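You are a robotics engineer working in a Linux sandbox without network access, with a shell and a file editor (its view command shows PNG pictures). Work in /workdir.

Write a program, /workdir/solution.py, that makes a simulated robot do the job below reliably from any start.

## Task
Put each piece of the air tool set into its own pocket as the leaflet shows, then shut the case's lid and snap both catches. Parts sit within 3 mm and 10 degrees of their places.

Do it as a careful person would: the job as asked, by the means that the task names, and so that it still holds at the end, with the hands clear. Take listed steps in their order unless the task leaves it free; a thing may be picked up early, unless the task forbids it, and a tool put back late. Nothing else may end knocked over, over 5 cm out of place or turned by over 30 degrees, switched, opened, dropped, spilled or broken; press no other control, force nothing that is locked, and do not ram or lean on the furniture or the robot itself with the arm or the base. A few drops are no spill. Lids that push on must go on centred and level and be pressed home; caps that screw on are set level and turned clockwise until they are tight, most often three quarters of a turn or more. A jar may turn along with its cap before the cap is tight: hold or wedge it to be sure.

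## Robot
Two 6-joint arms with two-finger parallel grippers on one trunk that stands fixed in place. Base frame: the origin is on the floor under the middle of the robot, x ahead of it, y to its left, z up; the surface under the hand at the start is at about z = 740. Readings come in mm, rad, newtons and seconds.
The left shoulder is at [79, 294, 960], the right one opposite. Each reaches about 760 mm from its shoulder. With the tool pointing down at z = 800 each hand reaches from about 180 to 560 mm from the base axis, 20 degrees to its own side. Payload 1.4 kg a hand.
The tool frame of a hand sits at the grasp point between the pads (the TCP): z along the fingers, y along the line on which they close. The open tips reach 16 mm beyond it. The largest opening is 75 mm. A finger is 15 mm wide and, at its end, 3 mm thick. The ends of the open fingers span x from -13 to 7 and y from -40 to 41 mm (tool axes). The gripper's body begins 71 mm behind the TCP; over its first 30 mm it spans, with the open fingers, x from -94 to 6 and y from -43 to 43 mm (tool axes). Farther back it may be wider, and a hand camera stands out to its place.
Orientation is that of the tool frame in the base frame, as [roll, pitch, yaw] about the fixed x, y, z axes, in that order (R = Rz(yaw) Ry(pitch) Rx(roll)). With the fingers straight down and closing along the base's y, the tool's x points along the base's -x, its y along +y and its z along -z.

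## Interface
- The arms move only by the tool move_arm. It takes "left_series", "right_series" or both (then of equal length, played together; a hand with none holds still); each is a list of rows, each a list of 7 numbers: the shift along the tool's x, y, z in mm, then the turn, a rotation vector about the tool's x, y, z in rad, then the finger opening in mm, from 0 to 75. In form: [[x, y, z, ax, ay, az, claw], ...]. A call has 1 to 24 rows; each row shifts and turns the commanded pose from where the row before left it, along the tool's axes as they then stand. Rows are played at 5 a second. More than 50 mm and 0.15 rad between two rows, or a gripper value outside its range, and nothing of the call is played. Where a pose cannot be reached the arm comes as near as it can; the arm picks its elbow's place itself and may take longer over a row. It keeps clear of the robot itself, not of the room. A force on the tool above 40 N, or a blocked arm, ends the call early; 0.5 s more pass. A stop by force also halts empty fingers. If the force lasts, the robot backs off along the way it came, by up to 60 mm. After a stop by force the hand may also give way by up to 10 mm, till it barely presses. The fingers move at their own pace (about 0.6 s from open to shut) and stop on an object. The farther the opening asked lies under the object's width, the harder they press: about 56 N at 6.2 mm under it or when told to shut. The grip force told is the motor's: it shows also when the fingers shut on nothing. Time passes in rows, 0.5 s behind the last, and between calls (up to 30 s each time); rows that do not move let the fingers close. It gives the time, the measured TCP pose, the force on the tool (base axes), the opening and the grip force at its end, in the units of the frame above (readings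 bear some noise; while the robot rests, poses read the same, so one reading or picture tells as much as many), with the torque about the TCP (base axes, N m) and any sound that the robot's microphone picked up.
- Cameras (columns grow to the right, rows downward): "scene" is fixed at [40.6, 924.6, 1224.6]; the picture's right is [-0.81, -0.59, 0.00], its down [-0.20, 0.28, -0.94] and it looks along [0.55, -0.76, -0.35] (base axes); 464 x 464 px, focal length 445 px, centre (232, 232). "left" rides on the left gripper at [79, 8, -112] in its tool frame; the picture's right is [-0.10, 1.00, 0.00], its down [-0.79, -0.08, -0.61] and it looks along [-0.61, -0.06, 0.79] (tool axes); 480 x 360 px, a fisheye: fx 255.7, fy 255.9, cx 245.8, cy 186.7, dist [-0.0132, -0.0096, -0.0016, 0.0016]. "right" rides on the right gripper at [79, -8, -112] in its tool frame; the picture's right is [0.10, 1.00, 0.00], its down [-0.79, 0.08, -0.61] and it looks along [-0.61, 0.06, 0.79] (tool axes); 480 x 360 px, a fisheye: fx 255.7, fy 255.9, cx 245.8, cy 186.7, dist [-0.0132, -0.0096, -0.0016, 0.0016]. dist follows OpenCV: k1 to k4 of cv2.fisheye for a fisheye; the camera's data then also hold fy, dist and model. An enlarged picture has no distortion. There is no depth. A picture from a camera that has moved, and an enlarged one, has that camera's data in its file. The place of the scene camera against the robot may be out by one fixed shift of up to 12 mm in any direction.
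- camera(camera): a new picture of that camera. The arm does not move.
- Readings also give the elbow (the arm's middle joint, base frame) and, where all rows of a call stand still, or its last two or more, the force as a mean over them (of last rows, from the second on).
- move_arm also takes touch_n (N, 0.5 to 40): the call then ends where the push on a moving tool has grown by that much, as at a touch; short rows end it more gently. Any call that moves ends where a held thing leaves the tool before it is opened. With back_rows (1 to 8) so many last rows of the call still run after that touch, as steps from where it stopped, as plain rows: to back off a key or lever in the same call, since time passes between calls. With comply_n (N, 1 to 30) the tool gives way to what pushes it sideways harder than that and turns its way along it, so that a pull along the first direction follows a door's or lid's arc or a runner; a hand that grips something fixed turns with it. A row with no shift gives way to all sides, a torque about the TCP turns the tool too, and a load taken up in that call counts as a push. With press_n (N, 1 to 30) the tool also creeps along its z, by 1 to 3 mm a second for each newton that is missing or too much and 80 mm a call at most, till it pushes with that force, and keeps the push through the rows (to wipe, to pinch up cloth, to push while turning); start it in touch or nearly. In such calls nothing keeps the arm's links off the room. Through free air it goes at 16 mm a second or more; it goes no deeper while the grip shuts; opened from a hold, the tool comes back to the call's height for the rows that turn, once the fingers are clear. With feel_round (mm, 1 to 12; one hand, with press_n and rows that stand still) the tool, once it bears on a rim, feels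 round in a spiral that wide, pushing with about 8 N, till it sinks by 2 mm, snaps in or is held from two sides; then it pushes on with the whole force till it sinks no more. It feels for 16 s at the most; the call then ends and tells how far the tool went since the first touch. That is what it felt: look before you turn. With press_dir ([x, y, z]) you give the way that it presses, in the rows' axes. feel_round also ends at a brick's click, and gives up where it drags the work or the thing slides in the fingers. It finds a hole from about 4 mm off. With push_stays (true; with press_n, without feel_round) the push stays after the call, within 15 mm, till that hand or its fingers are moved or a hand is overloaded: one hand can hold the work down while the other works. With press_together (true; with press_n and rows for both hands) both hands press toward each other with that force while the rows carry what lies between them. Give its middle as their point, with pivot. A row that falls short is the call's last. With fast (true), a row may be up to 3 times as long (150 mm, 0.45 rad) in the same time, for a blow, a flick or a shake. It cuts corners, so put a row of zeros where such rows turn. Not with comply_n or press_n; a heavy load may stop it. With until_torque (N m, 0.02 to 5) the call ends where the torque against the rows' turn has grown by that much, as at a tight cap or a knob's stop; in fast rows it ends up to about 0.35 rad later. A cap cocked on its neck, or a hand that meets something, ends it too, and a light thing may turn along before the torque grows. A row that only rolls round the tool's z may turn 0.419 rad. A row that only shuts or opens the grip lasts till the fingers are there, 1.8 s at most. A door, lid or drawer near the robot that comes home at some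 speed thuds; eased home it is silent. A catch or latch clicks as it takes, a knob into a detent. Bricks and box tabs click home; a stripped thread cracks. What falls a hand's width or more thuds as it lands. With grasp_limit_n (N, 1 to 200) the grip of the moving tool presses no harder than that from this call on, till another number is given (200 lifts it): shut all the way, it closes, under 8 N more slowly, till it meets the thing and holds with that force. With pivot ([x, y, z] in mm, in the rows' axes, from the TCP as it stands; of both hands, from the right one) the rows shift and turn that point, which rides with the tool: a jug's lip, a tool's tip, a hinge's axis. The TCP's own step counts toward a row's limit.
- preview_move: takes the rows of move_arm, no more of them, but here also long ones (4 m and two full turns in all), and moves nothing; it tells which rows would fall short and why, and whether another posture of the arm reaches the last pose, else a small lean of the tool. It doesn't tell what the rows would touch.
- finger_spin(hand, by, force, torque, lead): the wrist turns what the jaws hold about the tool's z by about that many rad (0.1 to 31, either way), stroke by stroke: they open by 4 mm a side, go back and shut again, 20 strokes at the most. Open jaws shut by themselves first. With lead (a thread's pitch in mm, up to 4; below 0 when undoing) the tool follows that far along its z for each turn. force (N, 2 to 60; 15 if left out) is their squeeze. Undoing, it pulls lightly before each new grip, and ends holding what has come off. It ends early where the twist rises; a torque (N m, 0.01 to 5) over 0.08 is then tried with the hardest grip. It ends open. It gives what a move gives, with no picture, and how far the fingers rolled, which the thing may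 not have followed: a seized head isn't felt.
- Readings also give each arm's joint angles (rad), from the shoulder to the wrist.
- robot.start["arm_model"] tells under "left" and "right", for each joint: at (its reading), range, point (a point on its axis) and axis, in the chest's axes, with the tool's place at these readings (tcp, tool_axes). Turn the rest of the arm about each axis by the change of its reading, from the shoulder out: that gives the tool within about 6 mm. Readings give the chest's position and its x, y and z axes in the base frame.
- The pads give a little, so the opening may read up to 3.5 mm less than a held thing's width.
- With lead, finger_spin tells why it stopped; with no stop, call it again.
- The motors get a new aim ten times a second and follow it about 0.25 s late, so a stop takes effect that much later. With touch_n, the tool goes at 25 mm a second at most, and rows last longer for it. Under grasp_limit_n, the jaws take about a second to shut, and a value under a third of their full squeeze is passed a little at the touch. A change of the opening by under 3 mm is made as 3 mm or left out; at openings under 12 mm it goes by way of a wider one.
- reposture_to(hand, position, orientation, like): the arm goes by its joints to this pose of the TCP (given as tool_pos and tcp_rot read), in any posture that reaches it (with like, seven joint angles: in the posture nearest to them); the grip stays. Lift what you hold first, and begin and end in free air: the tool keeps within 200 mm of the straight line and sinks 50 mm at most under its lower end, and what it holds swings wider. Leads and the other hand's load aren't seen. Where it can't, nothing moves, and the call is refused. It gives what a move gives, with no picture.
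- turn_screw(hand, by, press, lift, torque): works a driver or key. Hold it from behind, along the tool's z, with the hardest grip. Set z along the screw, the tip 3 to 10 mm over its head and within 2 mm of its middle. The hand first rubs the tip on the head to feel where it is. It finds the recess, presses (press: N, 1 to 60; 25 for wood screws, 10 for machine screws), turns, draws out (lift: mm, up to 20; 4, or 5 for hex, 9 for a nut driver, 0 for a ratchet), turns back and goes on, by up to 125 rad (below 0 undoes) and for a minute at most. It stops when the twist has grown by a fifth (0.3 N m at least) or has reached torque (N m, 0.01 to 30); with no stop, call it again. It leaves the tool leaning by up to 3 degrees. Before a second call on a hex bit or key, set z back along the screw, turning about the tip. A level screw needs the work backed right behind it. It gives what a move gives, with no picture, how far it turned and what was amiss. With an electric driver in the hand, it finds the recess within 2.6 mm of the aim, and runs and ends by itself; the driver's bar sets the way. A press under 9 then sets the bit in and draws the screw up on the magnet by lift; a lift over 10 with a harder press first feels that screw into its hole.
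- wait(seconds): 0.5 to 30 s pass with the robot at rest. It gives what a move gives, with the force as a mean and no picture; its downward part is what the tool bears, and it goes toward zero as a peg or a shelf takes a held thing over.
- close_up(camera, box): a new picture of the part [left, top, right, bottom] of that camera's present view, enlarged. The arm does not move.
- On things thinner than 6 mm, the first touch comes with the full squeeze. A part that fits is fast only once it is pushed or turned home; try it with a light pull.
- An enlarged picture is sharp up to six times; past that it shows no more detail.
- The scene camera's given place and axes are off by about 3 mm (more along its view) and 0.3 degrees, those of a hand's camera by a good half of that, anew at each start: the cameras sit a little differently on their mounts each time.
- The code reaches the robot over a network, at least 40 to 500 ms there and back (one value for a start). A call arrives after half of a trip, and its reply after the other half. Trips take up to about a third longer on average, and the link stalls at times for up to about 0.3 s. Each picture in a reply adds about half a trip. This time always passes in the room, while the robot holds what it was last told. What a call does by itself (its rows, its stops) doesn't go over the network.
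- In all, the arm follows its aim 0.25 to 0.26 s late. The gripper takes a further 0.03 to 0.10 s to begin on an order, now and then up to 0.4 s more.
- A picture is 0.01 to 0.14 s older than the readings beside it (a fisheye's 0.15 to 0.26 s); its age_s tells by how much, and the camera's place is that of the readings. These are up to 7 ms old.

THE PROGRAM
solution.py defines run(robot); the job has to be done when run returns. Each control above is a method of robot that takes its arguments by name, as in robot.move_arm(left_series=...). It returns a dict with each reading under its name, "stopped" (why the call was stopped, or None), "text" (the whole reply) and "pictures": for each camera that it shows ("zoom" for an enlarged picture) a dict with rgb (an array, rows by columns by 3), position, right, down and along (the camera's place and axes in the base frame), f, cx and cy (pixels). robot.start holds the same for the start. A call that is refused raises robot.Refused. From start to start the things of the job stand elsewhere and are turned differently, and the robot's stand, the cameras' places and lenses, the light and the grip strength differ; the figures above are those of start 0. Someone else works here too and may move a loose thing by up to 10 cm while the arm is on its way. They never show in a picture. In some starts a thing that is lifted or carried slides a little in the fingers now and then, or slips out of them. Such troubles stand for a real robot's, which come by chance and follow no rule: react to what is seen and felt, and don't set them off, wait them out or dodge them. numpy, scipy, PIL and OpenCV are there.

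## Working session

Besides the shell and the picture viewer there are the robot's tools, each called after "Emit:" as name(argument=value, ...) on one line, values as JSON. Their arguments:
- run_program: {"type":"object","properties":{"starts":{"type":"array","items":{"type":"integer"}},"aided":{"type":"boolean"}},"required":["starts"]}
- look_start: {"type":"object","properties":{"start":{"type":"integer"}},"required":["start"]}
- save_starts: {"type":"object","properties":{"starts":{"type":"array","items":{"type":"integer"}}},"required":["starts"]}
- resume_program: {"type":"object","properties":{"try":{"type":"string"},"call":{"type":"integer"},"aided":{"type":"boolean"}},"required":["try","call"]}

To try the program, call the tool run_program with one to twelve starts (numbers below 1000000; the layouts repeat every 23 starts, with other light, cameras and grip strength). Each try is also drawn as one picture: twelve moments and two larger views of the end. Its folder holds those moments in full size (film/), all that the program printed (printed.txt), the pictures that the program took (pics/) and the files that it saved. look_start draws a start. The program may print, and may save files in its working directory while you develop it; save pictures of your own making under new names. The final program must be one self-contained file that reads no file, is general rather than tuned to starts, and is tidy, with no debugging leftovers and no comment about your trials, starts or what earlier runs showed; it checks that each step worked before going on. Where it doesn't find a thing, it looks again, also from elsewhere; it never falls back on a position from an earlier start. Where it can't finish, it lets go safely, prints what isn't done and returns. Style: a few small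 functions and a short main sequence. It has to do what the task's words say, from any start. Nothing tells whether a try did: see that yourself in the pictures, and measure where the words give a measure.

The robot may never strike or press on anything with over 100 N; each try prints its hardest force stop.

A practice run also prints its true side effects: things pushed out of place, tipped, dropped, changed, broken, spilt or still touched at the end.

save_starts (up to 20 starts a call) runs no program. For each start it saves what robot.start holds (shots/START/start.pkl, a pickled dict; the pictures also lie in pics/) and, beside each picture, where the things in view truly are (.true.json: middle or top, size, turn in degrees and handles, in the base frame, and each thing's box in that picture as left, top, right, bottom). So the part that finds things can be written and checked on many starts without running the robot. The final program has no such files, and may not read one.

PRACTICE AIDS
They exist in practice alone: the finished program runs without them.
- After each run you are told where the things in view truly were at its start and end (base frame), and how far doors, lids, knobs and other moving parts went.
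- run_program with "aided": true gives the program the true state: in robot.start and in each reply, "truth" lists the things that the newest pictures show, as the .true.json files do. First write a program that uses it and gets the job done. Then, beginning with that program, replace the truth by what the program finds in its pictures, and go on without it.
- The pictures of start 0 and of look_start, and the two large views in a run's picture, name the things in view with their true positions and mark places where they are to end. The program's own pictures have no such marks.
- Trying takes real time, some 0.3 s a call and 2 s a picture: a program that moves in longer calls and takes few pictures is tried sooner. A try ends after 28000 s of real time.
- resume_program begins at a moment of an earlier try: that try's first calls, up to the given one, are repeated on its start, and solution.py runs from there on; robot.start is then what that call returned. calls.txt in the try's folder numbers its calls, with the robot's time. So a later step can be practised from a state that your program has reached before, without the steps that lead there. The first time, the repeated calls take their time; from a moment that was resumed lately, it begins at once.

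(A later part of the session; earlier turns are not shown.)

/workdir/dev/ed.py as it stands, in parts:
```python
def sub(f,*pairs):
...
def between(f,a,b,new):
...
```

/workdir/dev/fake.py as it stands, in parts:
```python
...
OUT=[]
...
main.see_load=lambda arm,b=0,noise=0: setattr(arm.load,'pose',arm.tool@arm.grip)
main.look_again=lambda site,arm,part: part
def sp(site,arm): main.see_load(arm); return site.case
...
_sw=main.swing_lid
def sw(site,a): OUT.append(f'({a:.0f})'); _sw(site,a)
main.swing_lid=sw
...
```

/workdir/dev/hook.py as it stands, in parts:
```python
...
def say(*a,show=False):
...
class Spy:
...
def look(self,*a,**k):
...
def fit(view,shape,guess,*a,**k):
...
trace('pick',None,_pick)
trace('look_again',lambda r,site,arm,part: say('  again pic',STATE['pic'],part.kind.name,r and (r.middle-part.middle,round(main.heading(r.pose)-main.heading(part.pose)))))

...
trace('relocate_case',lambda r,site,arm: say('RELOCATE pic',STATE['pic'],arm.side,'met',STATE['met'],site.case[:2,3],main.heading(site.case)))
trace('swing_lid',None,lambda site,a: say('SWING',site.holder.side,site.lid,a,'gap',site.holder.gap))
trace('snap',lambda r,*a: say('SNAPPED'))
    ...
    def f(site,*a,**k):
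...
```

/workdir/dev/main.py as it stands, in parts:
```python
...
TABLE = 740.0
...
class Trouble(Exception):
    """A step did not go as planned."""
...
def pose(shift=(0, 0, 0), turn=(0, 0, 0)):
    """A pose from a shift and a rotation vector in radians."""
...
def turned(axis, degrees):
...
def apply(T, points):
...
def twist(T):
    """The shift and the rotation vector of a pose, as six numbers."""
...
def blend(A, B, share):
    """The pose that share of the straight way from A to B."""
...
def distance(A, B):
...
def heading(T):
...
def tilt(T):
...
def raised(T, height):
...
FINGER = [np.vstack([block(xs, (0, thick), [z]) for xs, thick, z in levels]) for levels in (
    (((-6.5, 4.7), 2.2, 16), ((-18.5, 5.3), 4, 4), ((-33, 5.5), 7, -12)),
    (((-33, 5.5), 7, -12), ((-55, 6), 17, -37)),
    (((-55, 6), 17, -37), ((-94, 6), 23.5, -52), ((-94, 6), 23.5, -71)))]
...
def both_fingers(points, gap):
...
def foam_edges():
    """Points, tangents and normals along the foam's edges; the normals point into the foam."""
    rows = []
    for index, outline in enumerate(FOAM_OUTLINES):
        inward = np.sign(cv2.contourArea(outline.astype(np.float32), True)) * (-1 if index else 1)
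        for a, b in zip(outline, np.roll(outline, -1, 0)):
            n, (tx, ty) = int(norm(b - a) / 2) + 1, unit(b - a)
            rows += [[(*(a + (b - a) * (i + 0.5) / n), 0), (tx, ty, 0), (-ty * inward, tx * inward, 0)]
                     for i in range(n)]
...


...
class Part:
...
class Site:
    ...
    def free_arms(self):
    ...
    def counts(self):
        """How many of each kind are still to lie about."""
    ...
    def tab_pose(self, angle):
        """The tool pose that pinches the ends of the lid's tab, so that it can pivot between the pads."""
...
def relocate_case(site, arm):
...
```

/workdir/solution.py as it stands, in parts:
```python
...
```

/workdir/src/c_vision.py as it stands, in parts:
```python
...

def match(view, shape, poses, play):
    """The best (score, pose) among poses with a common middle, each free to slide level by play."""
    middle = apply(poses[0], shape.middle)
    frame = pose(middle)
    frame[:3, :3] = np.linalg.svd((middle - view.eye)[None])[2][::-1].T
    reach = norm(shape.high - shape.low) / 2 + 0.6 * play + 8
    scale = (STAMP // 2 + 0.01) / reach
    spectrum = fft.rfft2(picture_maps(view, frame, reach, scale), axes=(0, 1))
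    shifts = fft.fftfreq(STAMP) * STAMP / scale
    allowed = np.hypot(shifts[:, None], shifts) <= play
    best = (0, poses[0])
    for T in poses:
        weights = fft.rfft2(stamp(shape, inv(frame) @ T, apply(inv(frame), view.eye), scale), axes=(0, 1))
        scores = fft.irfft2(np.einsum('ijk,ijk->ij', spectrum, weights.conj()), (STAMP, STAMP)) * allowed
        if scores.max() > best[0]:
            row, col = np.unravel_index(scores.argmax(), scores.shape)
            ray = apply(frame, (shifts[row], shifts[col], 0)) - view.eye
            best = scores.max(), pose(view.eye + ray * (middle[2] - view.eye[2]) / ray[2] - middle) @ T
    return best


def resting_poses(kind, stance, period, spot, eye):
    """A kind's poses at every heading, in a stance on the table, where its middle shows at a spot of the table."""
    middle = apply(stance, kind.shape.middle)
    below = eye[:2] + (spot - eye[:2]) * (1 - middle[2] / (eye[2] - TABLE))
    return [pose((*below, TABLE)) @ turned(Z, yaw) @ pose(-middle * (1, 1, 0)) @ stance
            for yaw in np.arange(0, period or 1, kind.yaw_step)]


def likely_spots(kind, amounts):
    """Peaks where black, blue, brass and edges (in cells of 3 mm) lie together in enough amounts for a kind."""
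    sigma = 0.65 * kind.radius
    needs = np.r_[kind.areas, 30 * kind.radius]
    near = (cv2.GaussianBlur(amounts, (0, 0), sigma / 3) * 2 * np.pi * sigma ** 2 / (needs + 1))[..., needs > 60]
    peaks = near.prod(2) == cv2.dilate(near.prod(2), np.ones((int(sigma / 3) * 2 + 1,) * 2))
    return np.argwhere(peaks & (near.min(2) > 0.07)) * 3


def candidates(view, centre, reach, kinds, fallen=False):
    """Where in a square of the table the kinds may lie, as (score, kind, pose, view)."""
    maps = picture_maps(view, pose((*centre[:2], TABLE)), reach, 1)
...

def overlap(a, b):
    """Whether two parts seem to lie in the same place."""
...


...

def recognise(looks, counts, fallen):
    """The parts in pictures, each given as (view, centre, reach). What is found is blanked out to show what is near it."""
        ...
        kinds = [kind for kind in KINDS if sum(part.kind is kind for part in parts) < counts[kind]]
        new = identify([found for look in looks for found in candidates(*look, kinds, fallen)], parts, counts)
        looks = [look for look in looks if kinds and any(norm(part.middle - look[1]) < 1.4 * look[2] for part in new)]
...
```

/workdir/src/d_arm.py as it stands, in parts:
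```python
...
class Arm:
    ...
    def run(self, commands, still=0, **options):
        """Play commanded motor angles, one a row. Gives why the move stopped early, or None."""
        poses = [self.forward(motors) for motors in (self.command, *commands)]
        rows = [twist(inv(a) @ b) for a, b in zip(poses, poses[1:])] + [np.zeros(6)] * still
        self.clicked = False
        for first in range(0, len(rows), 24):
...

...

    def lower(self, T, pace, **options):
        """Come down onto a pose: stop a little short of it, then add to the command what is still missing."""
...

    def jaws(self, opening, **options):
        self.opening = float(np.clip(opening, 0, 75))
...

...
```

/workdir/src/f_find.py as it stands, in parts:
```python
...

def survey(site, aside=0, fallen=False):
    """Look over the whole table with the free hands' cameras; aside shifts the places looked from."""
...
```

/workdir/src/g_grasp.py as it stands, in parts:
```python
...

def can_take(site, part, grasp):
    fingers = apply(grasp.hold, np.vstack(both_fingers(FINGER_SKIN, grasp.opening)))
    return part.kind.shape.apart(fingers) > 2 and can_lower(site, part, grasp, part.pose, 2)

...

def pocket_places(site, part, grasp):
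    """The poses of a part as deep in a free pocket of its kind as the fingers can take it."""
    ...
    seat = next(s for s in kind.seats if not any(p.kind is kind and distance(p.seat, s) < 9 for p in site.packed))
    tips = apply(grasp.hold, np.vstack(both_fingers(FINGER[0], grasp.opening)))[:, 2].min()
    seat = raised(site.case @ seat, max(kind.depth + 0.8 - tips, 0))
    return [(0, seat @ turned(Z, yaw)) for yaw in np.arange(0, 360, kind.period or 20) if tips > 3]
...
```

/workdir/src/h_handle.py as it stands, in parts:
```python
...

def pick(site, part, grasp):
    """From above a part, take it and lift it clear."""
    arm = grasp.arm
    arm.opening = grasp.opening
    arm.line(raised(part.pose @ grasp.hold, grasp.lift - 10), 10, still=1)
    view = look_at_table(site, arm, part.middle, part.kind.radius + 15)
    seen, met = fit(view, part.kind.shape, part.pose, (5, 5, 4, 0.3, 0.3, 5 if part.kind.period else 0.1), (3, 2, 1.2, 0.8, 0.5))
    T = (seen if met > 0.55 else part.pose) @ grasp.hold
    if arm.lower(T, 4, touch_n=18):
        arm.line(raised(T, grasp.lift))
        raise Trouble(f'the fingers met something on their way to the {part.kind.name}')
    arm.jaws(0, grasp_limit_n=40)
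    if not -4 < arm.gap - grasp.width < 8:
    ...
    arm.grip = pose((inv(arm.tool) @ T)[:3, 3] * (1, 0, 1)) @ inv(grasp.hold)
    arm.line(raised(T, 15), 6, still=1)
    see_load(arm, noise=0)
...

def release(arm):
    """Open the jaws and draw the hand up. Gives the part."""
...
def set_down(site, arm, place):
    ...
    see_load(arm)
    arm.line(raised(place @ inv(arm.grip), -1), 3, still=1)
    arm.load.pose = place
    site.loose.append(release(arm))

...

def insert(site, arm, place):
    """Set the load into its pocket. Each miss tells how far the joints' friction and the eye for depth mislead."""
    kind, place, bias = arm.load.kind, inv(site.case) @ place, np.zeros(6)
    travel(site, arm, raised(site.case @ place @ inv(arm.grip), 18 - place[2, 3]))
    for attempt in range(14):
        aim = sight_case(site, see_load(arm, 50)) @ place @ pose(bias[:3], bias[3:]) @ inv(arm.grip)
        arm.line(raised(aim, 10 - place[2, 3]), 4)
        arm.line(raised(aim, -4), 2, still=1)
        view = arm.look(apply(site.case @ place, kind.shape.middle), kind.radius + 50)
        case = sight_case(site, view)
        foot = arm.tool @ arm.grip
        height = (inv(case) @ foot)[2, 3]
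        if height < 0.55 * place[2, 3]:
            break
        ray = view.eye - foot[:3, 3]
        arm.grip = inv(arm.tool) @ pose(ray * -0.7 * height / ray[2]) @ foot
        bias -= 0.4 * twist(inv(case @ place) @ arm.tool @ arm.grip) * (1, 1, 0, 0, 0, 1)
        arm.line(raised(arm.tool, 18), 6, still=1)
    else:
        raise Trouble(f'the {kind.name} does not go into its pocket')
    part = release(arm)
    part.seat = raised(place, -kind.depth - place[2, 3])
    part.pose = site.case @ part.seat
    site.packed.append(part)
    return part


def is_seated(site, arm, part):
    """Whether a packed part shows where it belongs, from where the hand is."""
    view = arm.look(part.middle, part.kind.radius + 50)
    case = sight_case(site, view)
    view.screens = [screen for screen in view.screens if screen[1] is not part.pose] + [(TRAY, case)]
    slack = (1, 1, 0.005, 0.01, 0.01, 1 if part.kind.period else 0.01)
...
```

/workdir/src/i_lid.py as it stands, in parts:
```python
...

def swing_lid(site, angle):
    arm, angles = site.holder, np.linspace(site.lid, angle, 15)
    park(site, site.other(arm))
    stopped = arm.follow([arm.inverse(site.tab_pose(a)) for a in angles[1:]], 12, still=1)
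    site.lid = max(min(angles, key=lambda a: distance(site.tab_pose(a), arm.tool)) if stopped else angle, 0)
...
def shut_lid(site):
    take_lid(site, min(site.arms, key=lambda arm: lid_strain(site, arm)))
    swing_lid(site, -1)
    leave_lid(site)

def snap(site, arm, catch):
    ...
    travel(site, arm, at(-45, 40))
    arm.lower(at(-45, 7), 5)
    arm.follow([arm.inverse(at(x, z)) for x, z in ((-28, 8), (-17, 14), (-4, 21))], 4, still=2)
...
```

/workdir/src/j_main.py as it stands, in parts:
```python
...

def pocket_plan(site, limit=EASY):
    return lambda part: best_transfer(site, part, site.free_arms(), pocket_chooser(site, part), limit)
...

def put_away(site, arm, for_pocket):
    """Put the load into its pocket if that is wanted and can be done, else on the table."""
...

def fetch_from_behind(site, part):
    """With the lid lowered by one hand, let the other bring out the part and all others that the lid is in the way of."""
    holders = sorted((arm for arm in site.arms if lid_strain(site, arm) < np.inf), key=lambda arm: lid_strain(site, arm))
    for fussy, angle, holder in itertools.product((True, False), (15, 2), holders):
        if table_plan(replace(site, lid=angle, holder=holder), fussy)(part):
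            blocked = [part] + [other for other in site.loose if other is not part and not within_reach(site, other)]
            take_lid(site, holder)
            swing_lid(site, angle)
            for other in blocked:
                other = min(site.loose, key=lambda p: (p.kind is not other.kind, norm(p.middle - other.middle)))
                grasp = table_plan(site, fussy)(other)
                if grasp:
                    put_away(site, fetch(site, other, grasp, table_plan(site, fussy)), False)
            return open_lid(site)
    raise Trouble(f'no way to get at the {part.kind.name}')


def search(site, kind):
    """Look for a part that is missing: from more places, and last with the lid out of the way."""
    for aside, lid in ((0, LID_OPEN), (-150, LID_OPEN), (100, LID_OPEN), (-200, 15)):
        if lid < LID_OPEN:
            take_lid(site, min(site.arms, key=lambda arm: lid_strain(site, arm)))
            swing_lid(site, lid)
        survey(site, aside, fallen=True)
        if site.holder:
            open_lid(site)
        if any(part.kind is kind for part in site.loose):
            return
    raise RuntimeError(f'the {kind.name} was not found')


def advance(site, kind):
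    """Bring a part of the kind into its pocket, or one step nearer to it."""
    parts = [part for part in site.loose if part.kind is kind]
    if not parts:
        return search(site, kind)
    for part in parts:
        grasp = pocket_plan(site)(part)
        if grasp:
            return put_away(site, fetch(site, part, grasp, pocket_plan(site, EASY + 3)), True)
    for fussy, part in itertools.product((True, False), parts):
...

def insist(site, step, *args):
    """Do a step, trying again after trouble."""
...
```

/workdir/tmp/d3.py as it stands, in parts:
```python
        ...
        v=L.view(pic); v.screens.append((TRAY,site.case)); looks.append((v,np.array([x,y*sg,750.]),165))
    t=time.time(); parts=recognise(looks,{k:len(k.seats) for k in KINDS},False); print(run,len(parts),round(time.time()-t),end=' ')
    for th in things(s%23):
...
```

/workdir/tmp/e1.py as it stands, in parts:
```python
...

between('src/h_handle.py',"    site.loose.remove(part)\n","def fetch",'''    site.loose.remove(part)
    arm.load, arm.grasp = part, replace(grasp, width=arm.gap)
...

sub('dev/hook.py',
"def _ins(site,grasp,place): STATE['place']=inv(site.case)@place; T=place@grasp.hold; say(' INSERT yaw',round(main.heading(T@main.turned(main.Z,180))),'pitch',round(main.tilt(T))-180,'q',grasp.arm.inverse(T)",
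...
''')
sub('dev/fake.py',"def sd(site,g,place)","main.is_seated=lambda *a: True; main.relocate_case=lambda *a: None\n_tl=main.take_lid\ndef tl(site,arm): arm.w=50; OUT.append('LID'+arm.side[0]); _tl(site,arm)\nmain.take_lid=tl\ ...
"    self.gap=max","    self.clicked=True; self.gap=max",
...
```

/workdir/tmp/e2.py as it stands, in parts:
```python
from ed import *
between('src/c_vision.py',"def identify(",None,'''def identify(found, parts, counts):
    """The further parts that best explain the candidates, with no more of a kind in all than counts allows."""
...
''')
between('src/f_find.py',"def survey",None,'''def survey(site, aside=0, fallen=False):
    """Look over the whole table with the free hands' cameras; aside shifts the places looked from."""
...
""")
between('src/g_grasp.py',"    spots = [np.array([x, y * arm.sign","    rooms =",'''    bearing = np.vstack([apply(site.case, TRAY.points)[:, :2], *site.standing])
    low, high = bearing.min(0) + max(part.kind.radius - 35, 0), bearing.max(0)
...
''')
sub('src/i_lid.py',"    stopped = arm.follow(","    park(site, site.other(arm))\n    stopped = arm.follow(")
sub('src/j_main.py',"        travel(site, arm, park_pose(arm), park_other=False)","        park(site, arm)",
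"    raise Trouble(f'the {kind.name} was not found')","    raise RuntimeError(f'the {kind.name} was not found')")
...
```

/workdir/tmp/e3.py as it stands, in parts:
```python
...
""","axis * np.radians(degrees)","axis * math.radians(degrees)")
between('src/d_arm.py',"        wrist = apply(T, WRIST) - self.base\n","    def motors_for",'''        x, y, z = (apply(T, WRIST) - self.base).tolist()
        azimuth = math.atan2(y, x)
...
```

```bash
cd /workdir && cat > tmp/e4.py <<'EOF'
from ed import *
# ---- vision
between('src/c_vision.py',"def match(","def overlap",'''def match(view, shape, poses, play):
    """The best (score, pose) among poses with a common middle, each free to shift across the line of sight by play."""
    middle = apply(poses[0], shape.middle)
    frame = pose(middle)
    frame[:3, :3] = np.linalg.svd((middle - view.eye)[None])[2][::-1].T
    reach = norm(shape.high - shape.low) / 2 + 0.6 * play + 8
    scale = (STAMP // 2 + 0.01) / reach
    spectrum = fft.rfft2(picture_maps(view, frame, reach, scale), axes=(0, 1))
    shifts = fft.fftfreq(STAMP) * STAMP / scale
    allowed = np.hypot(shifts[:, None], shifts) <= play
    best = (0, poses[0])
    for T in poses:
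        weights = fft.rfft2(stamp(shape, inv(frame) @ T, apply(inv(frame), view.eye), scale), axes=(0, 1))
        scores = fft.irfft2(np.einsum('ijk,ijk->ij', spectrum, weights.conj()), (STAMP, STAMP)) * allowed
        if scores.max() > best[0]:
            row, col = np.unravel_index(scores.argmax(), scores.shape)
            best = scores.max(), pose(frame[:3, :2] @ shifts[[row, col]]) @ T
    return best


def swivelled(shape, T, axis, degrees):
    """A pose turned round the shape's middle, about an axis of the base frame."""
    middle = apply(T, shape.middle)
    return pose(middle) @ turned(axis, degrees) @ pose(-middle) @ T


def grounded(shape, T, eye, floor):
    """A pose slid along the line of sight until the shape rests at a height."""
    ray = apply(T, shape.middle) - eye
    return pose(ray * (floor - apply(T, shape.points)[:, 2].min()) / ray[2]) @ T


def track(view, kind, T, lean=0.3):
    """The pose of a part that is thought to be within some mm of T, and the share of its edges met."""
    slack = (5, 5, 4, lean, lean, 6 if kind.period else 0.1)
    guesses = T, match(view, kind.shape, [T], 14)[1]
    return max((fit(view, kind.shape, guess, slack, (3, 2, 1.2, 0.8, 0.5)) for guess in guesses), key=lambda f: f[1])


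def best_heading(view, kind, stance, spot):
    """The best (score, pose) of a kind in a stance, where it shows near a spot of the surface that it rests on."""
    T = grounded(kind.shape, pose(spot - apply(stance, kind.shape.middle)) @ stance, view.eye, spot[2])
    yaws = np.arange(0, 360 if tilt(stance) else kind.period or 1, kind.yaw_step)
    score, T = match(view, kind.shape, [swivelled(kind.shape, T, Z, yaw) for yaw in yaws], 0.5 * kind.radius + 6)
    return score, grounded(kind.shape, T, view.eye, spot[2])


def likely_spots(view, centre, reach, kinds):
    """The (kind, spot) in a level square where black, blue, brass and edges lie together in enough amounts."""
    maps = picture_maps(view, pose(centre), reach, 1)
    amounts = cv2.blur(np.dstack([maps[..., :3], norm(maps[..., 4:], axis=2)]), (3, 3))[::3, ::3]
    for kind in kinds:
        sigma, needs = 0.65 * kind.radius, np.r_[kind.areas, 30 * kind.radius]
        near = (cv2.GaussianBlur(amounts, (0, 0), sigma / 3) * 2 * np.pi * sigma ** 2 / (needs + 1))[..., needs > 60]
        merit = np.prod(near / (near + 0.6), 2)
        peaks = merit == cv2.dilate(merit, np.ones((int(sigma / 3) * 2 + 1,) * 2))
        for row, col in np.argwhere(peaks & (near.min(2) > 0.07)):
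            yield kind, centre + (3 * row - reach, 3 * col - reach, 0)


def candidates(view, centre, reach, kinds):
    """Where in a square of the table the kinds may lie the right way up, as (score, kind, pose, view)."""
    for kind, spot in likely_spots(view, np.array([*centre[:2], TABLE]), reach, kinds):
        score, T = best_heading(view, kind, pose(), spot)
        if score > 0.25:
            yaws = np.linspace(-0.5, 0.5, 5) * kind.yaw_step if kind.period else [0]
            score, T = match(view, kind.shape, [swivelled(kind.shape, T, Z, yaw) for yaw in yaws], 8)
            yield score, kind, grounded(kind.shape, T, view.eye, TABLE), view


''')
sub('src/c_vision.py',"def recognise(looks, counts, fallen):","def recognise(looks, counts):","candidates(*look, kinds, fallen)","candidates(*look, kinds)")

# ---- arm
sub('src/d_arm.py',
"""        poses = [self.forward(motors) for motors in (self.command, *commands)]
        rows = [twist(inv(a) @ b) for a, b in zip(poses, poses[1:])] + [np.zeros(6)] * still
""","""        rows = []
        for a, b in itertools.pairwise(map(self.forward, (self.command, *commands))):
            count = int(max(norm(twist(inv(a) @ b).reshape(2, 3), axis=1) / (48, 0.14))) + 1
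            rows += [twist(inv(blend(a, b, i / count)) @ blend(a, b, (i + 1) / count)) for i in range(count)]
        rows += [np.zeros(6)] * still
""")
between('src/d_arm.py',"    def lower(","    def jaws",'''    def lower(self, T, **options):
        """Come down slowly onto a pose; where the readings then show a miss, rise and aim off by it."""
        aim = T
        for _ in range(3):
            stopped = self.follow([self.inverse(raised(aim, 10)), self.inverse(aim)], 2.2, still=1, **options)
            if stopped or distance(self.tool, T) < 2:
                break
            aim = pose(0.8 * (T - self.tool)[:3, 3]) @ aim
        return stopped

''')

# ---- finding
between('src/f_find.py',"def survey",None,'''def table_looks(site, arm, aside):
    """Pictures of an arm's side of the table and of the ground behind the lid; aside shifts the places looked from."""
    for x, pitch, range_ in ((300, 0, 390), (505, -15, 400), (710, -30, 430)):
        travel(site, arm, stand(site, arm, np.array([x, (330 + aside) * arm.sign, TABLE]), 0, pitch, range_))
        for y in (110, 330, 550):
            centre = np.array([x, y * arm.sign, TABLE + 10])
            yield look_at_table(site, arm, centre, 160), centre, 165
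    centre = apply(site.case, (190, 60 * arm.sign, -14))
    travel(site, arm, stand(site, arm, centre, -65 * arm.sign, -25, 330 - aside / 3))
    yield look_at_table(site, arm, centre, 130), centre, 135


def survey(site, aside=0):
    looks = [look for arm in site.arms for look in table_looks(site, arm, aside)]
    note_parts(site, recognise(looks, site.counts()))


def look_again(site, arm, part):
    """A close look at a loose part and its neighbours. Gives whether it still lies about where it did."""
    kind, radius = part.kind, part.kind.radius + 45
    view = look_at_table(site, arm, part.middle, radius)
    T, met = track(view, kind, part.pose)
    seen = recognise([(view, part.middle, radius)], site.counts())
    there = [other for other in seen if overlap(other, part)]
    if there and there[0].kind is kind:
        turn = heading(inv(there[0].pose) @ part.pose)
        T = there[0].pose @ turned(Z, round(turn / kind.period) * kind.period if kind.period else turn)
    elif there or met < 0.6:
        site.loose.remove(part)
        note_parts(site, recognise([(look_at_table(site, arm, part.middle, 170), part.middle, 170)], site.counts()))
        return False
    part.pose = raised(T, TABLE - T[2, 3])
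    note_parts(site, [part] + [other for other in seen if other not in there])
    return True
''')

# ---- grasps
sub('src/g_grasp.py',"def can_take(site, part, grasp):","def can_take(site, part, grasp, margin=2):","part.pose, 2)","part.pose, margin)",
"""def pocket_places(""","""def lowest_tip(T, gap):
    return apply(T, np.vstack(both_fingers(FINGER[0], gap)))[:, 2].min()


def pocket_places(""",
"    tips = apply(grasp.hold, np.vstack(both_fingers(FINGER[0], grasp.opening)))[:, 2].min()\n","    tips = lowest_tip(grasp.hold, grasp.opening)\n")

between('src/h_handle.py',"def pick(","    arm.jaws(0, grasp_limit_n=40)",'''def pick(site, part, grasp):
    """From above a part, take it and lift it clear."""
    arm = grasp.arm
    arm.opening = grasp.opening
    arm.line(raised(part.pose @ grasp.hold, grasp.lift - 8), 10, still=1)
    seen, met = track(look_at_table(site, arm, part.middle, part.kind.radius + 20), part.kind, part.pose)
    T = (seen if met > 0.55 else part.pose) @ grasp.hold
    if arm.lower(T, touch_n=18):
        arm.line(raised(T, grasp.lift))
        raise Trouble(f'the fingers met something on their way to the {part.kind.name}')
''')
between('src/h_handle.py',"    arm.line(raised(T, 15), 6, still=1)","def release",'''    arm.line(raised(T, 18), 6, still=1)
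    see_load(arm, noise=0)


def fetch(site, part, grasp):
    """Look at a part from close by and pick it up. Gives False where it lies so that the grasp no longer suits."""
    arm = grasp.arm
    for _ in range(2):
        arm.opening = min(grasp.opening + 15, 75)
        travel(site, arm, raised(part.pose @ grasp.hold, grasp.lift))
        if not (look_again(site, arm, part) and strain(arm, part.pose @ grasp.hold) < np.inf
                and can_take(site, part, grasp, -3)):
            return False
        if distance(arm.tool, raised(part.pose @ grasp.hold, grasp.lift)) < 20:
            break
    pick(site, part, grasp)
    return True


''')
sub('src/h_handle.py',"raised(place @ inv(arm.grip), -1), 3","raised(place @ inv(arm.grip), -2), 2.5")
between('src/h_handle.py',"def insert(","def is_seated",'''def insert(site, arm, place):
    """Set the load into its pocket. Each miss tells how far the joints' friction and the eye for depth mislead."""
    kind, place, bias = arm.load.kind, inv(site.case) @ place, np.zeros(6)
    depth = -place[2, 3]
    travel(site, arm, raised(site.case @ place @ inv(arm.grip), depth + 15))
    for _ in range(14):
        aim = sight_case(site, see_load(arm, 50)) @ place @ pose(bias[:3], bias[3:]) @ inv(arm.grip)
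        arm.follow([arm.inverse(raised(aim, depth + up)) for up in (9, -min(depth + 3, 7))], 2, still=1)
        view = arm.look(apply(site.case @ place, kind.shape.middle), kind.radius + 50)
        case, foot = sight_case(site, view), arm.tool @ arm.grip
        height, miss = (inv(case) @ foot)[2, 3], twist(inv(case @ place) @ foot)
        if height < -min(0.55 * depth, 3) or height < -1.3 and norm(miss[:2]) < 1.3:
            break
        ray = view.eye - foot[:3, 3]
        arm.grip = inv(arm.tool) @ pose(ray * -0.6 * np.clip(height, -1.3, 2.5) / ray[2]) @ foot
        bias -= 0.4 * np.clip(twist(inv(case @ place) @ arm.tool @ arm.grip), -2.5, 2.5) * (1, 1, 0, 0, 0, 1)
        arm.line(raised(arm.tool, 16), 6, still=1)
    else:
        raise Trouble(f'the {kind.name} does not go into its pocket')
    if depth > 6:
        arm.line(raised(arm.tool, -2 - depth - height), 2, still=1)
    for _ in range(4):
        tips = lowest_tip(inv(case) @ arm.tool, arm.gap)
        if tips < 0:        # fingers that open inside a pocket wedge in it
            arm.line(raised(arm.tool, 1.5 - tips), 1.5, still=1)
    part = release(arm)
    part.seat = raised(place, depth - kind.depth)
    part.pose = site.case @ part.seat
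    site.packed.append(part)


''')
sub('src/i_lid.py',"arm.lower(at(-45, 7), 5)","arm.lower(at(-45, 7))",
"    stopped = arm.follow([arm.inverse(site.tab_pose(a)) for a in angles[1:]], 12, still=1)","    stopped = arm.follow([arm.inverse(site.tab_pose(a)) for a in angles[1:]], pace, still=1)",
"def swing_lid(site, angle):","def swing_lid(site, angle, pace=12):",
"    swing_lid(site, -1)\n","    swing_lid(site, 8)\n    swing_lid(site, -2.5, 2.5)\n")
between('src/j_main.py',"def pocket_plan","def put_away",'''def to_pocket(site, part):
    return best_transfer(site, part, site.free_arms(), pocket_chooser(site, part), EASY)


def to_table(site, part, fussy):
    return best_transfer(site, part, site.free_arms(), table_chooser(site, part, fussy))


''')
between('src/j_main.py',"def fetch_from_behind","def insist",'''def fetch_from_behind(site, part):
    """With the lid lowered by one hand, let the other bring out the part and all others that the lid is in the way of."""
    holders = sorted((arm for arm in site.arms if lid_strain(site, arm) < np.inf), key=lambda arm: lid_strain(site, arm))
    for fussy, angle, holder in itertools.product((True, False), (15, 2), holders):
        if to_table(replace(site, lid=angle, holder=holder), part, fussy):
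            blocked = [part] + [other for other in site.loose if other is not part and not within_reach(site, other)]
            take_lid(site, holder)
            swing_lid(site, angle)
            for other in blocked * 2:
                grasp = other in site.loose and other.middle[0] > site.case[0, 3] + 90 and to_table(site, other, fussy)
                if grasp and fetch(site, other, grasp):
                    put_away(site, grasp.arm, False)
            return open_lid(site)
    raise Trouble(f'no way to get at the {part.kind.name}')


def search(site, kind):
    for aside in (0, -150, 100):
        survey(site, aside)
        if any(part.kind is kind for part in site.loose):
            return
    raise RuntimeError(f'the {kind.name} was not found')


def advance(site, kind):
    """Bring a part of the kind into its pocket, or one step nearer to it."""
    parts = [part for part in site.loose if part.kind is kind]
    if not parts:
        return search(site, kind)
    for way, part in itertools.product(('pocket', 'good spot', 'any spot'), parts):
        grasp = to_pocket(site, part) if way == 'pocket' else to_table(site, part, way == 'good spot')
        if grasp:
            return fetch(site, part, grasp) and put_away(site, grasp.arm, way == 'pocket')
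    fetch_from_behind(site, parts[0])


def pack(site, kind):
    for _ in range(6 * len(kind.seats)):
        if site.counts()[kind]:
            advance(site, kind)
    if site.counts()[kind]:
        raise Trouble(f'the {kind.name} cannot be brought to its pocket')


def recover(site):
    """Get the hands clear and empty, and the case's place known."""
    for arm in site.free_arms():
        if arm.tool[2, 3] < TABLE + 120:
            arm.line(raised(arm.tool, 50), 8)
    if not site.holder:
        relocate_case(site, min(site.arms, key=lambda arm: distance(arm.tool, site.case)))
    for arm in site.arms:
        if arm.load:
            put_away(site, arm, False)
    if site.holder:
        open_lid(site)


''')
sub('src/h_handle.py',"    arm.load.pose = place\n    site.loose.append(release(arm))","    site.loose.append(Part(release(arm).kind, place))")
sub('src/j_main.py'," and other.middle[0] > site.case[0, 3] + 90 and to_table"," and to_table")
sub('dev/hook.py',"part.kind.name,r and (r.middle-part.middle,round(main.heading(r.pose)-main.heading(part.pose)))))","part.kind.name,r and (part.middle-STATE['was'][0],round(main.heading(part.pose)-STATE['was'][1]))),lambda site,arm,part: STATE.update(was=(part.middle,main.heading(part.pose))))",
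"lambda site,a: say('SWING'","lambda site,a,*_: say('SWING'")
sub('dev/fake.py',"main.look_again=lambda site,arm,part: part","main.look_again=lambda site,arm,part: True; main.track=lambda v,k,T,*a:(T,1)","def sw(site,a): OUT.append(f'({a:.0f})'); _sw(site,a)","def sw(site,a,*b): OUT.append(f'({a:.0f})'); _sw(site,a,*b)")
EOF
./py tmp/e4.py; python3 build.py dev t_full; sed -i 's/for k in KINDS},False)/for k in KINDS})/; s/print(th\[.name.\]\[:5\],p and round(norm(p.middle-th\[.centre.\])),end=.; .)/print(round(norm(p.middle-th["centre"])) if p else th["name"],end=" ")/' tmp/d3.py
./py tmp/d3.py 025_start01 025_start4 025_start5 025_start7 > tmp/f1.txt & ./py tmp/d3.py 025_start02 025_start9 025_start16 025_start22; wait; cat tmp/f1.txt
./py - <<'EOF'
from offline import *
site=make(0)
for x,y in itertools.product((402,502,552),(-100,0,100)):
    site.case=pose((x,y,764)); out=[]
    for arm in site.arms:
        c=apply(site.case,(190,60*arm.sign,-14))
        try: T=stand(site,arm,c,-65*arm.sign,-25,330); out.append(apply(inv(site.case)@T,arm.mount[:3,3]).round())
        except Trouble: out.append(None)
    print(x,y,*out)
EOF
```

```text
1505 lines
025_start02 14 42 8 7 9 7 8 6 6 4 5 3 4 6 5 5 
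025_start9 14 39 15 25 23 13 18 26 21 22 14 18 17 11 12 10 
025_start16 13 36 6 12 7 10 9 8 10 10 7 6 11 14 elbow connector 10 
025_start22 14 49 8 3 6 3 4 3 4 2 5 9 3 7 7 5 
025_start01 13 36 37 dial gauge 27 21 28 35 34 24 27 19 14 39 26 27 
025_start4 14 54 5 5 5 8 7 7 6 9 6 6 7 6 9 10 
025_start5 13 65 10 16 10 13 13 10 11 10 12 155 12 19 17 16 
025_start7 14 27 11 3 3 5 3 5 4 2 2 5 6 5 4 5 
402 -100 [ 64. 330. 238.] [  80. -295.  277.]
402 0 [ 80. 295. 277.] [  80. -295.  277.]
402 100 [ 80. 295. 277.] [  80. -295.  277.]
502 -100 [ 51. 359. 194.] [  58. -344.   90.]
502 0 [ 72. 313. 162.] [  72. -313.  162.]
502 100 [ 58. 344.  90.] [  51. -359.  194.]
552 -100 [ 58. 344.  90.] [   7. -270.  162.]
552 0 [ 58. 344.  90.] [  58. -344.   90.]
552 100 [  7. 270. 162.] [  58. -344.   90.]
```

```bash
cd /workdir && ls && wc -l src/*.py && cat build.py && cat dev/t_full.py && ls runs | tail -20
```

```text
build.py
dev
n
pics
py
runs
shots
solution.py
src
start0
tmp
   84 src/a_base.py
  251 src/b_models.py
  273 src/c_vision.py
  169 src/d_arm.py
  253 src/e_plan.py
   55 src/f_find.py
  116 src/g_grasp.py
  127 src/h_handle.py
   66 src/i_lid.py
  111 src/j_main.py
 1505 total
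"""build.py final | build.py dev NAME (runs dev/NAME.py:run with logging)"""
import sys,glob
src=''.join(open(f).read() for f in sorted(glob.glob('/workdir/src/*.py'))).rstrip()+'\n'
open('/workdir/dev/main.py','w').write(src)
if len(sys.argv)>1 and sys.argv[1]=='final': open('/workdir/solution.py','w').write(src)
elif len(sys.argv)>2:
    open('/workdir/solution.py','w').write(f"import sys\nsys.path.insert(0,'/workdir/dev')\nfrom {sys.argv[2]} import run\n")
print(src.count('\n'),'lines')
from hook import *
run=wrap(main.run)
016_start0
017_start0
018_start0
019_start0
020_start0
021_start0
022_start0
023_start0
024_start2
024_start4
024_start5
025_start01
025_start02
025_start16
025_start22
025_start4
025_start5
025_start7
025_start9
026_start0
```

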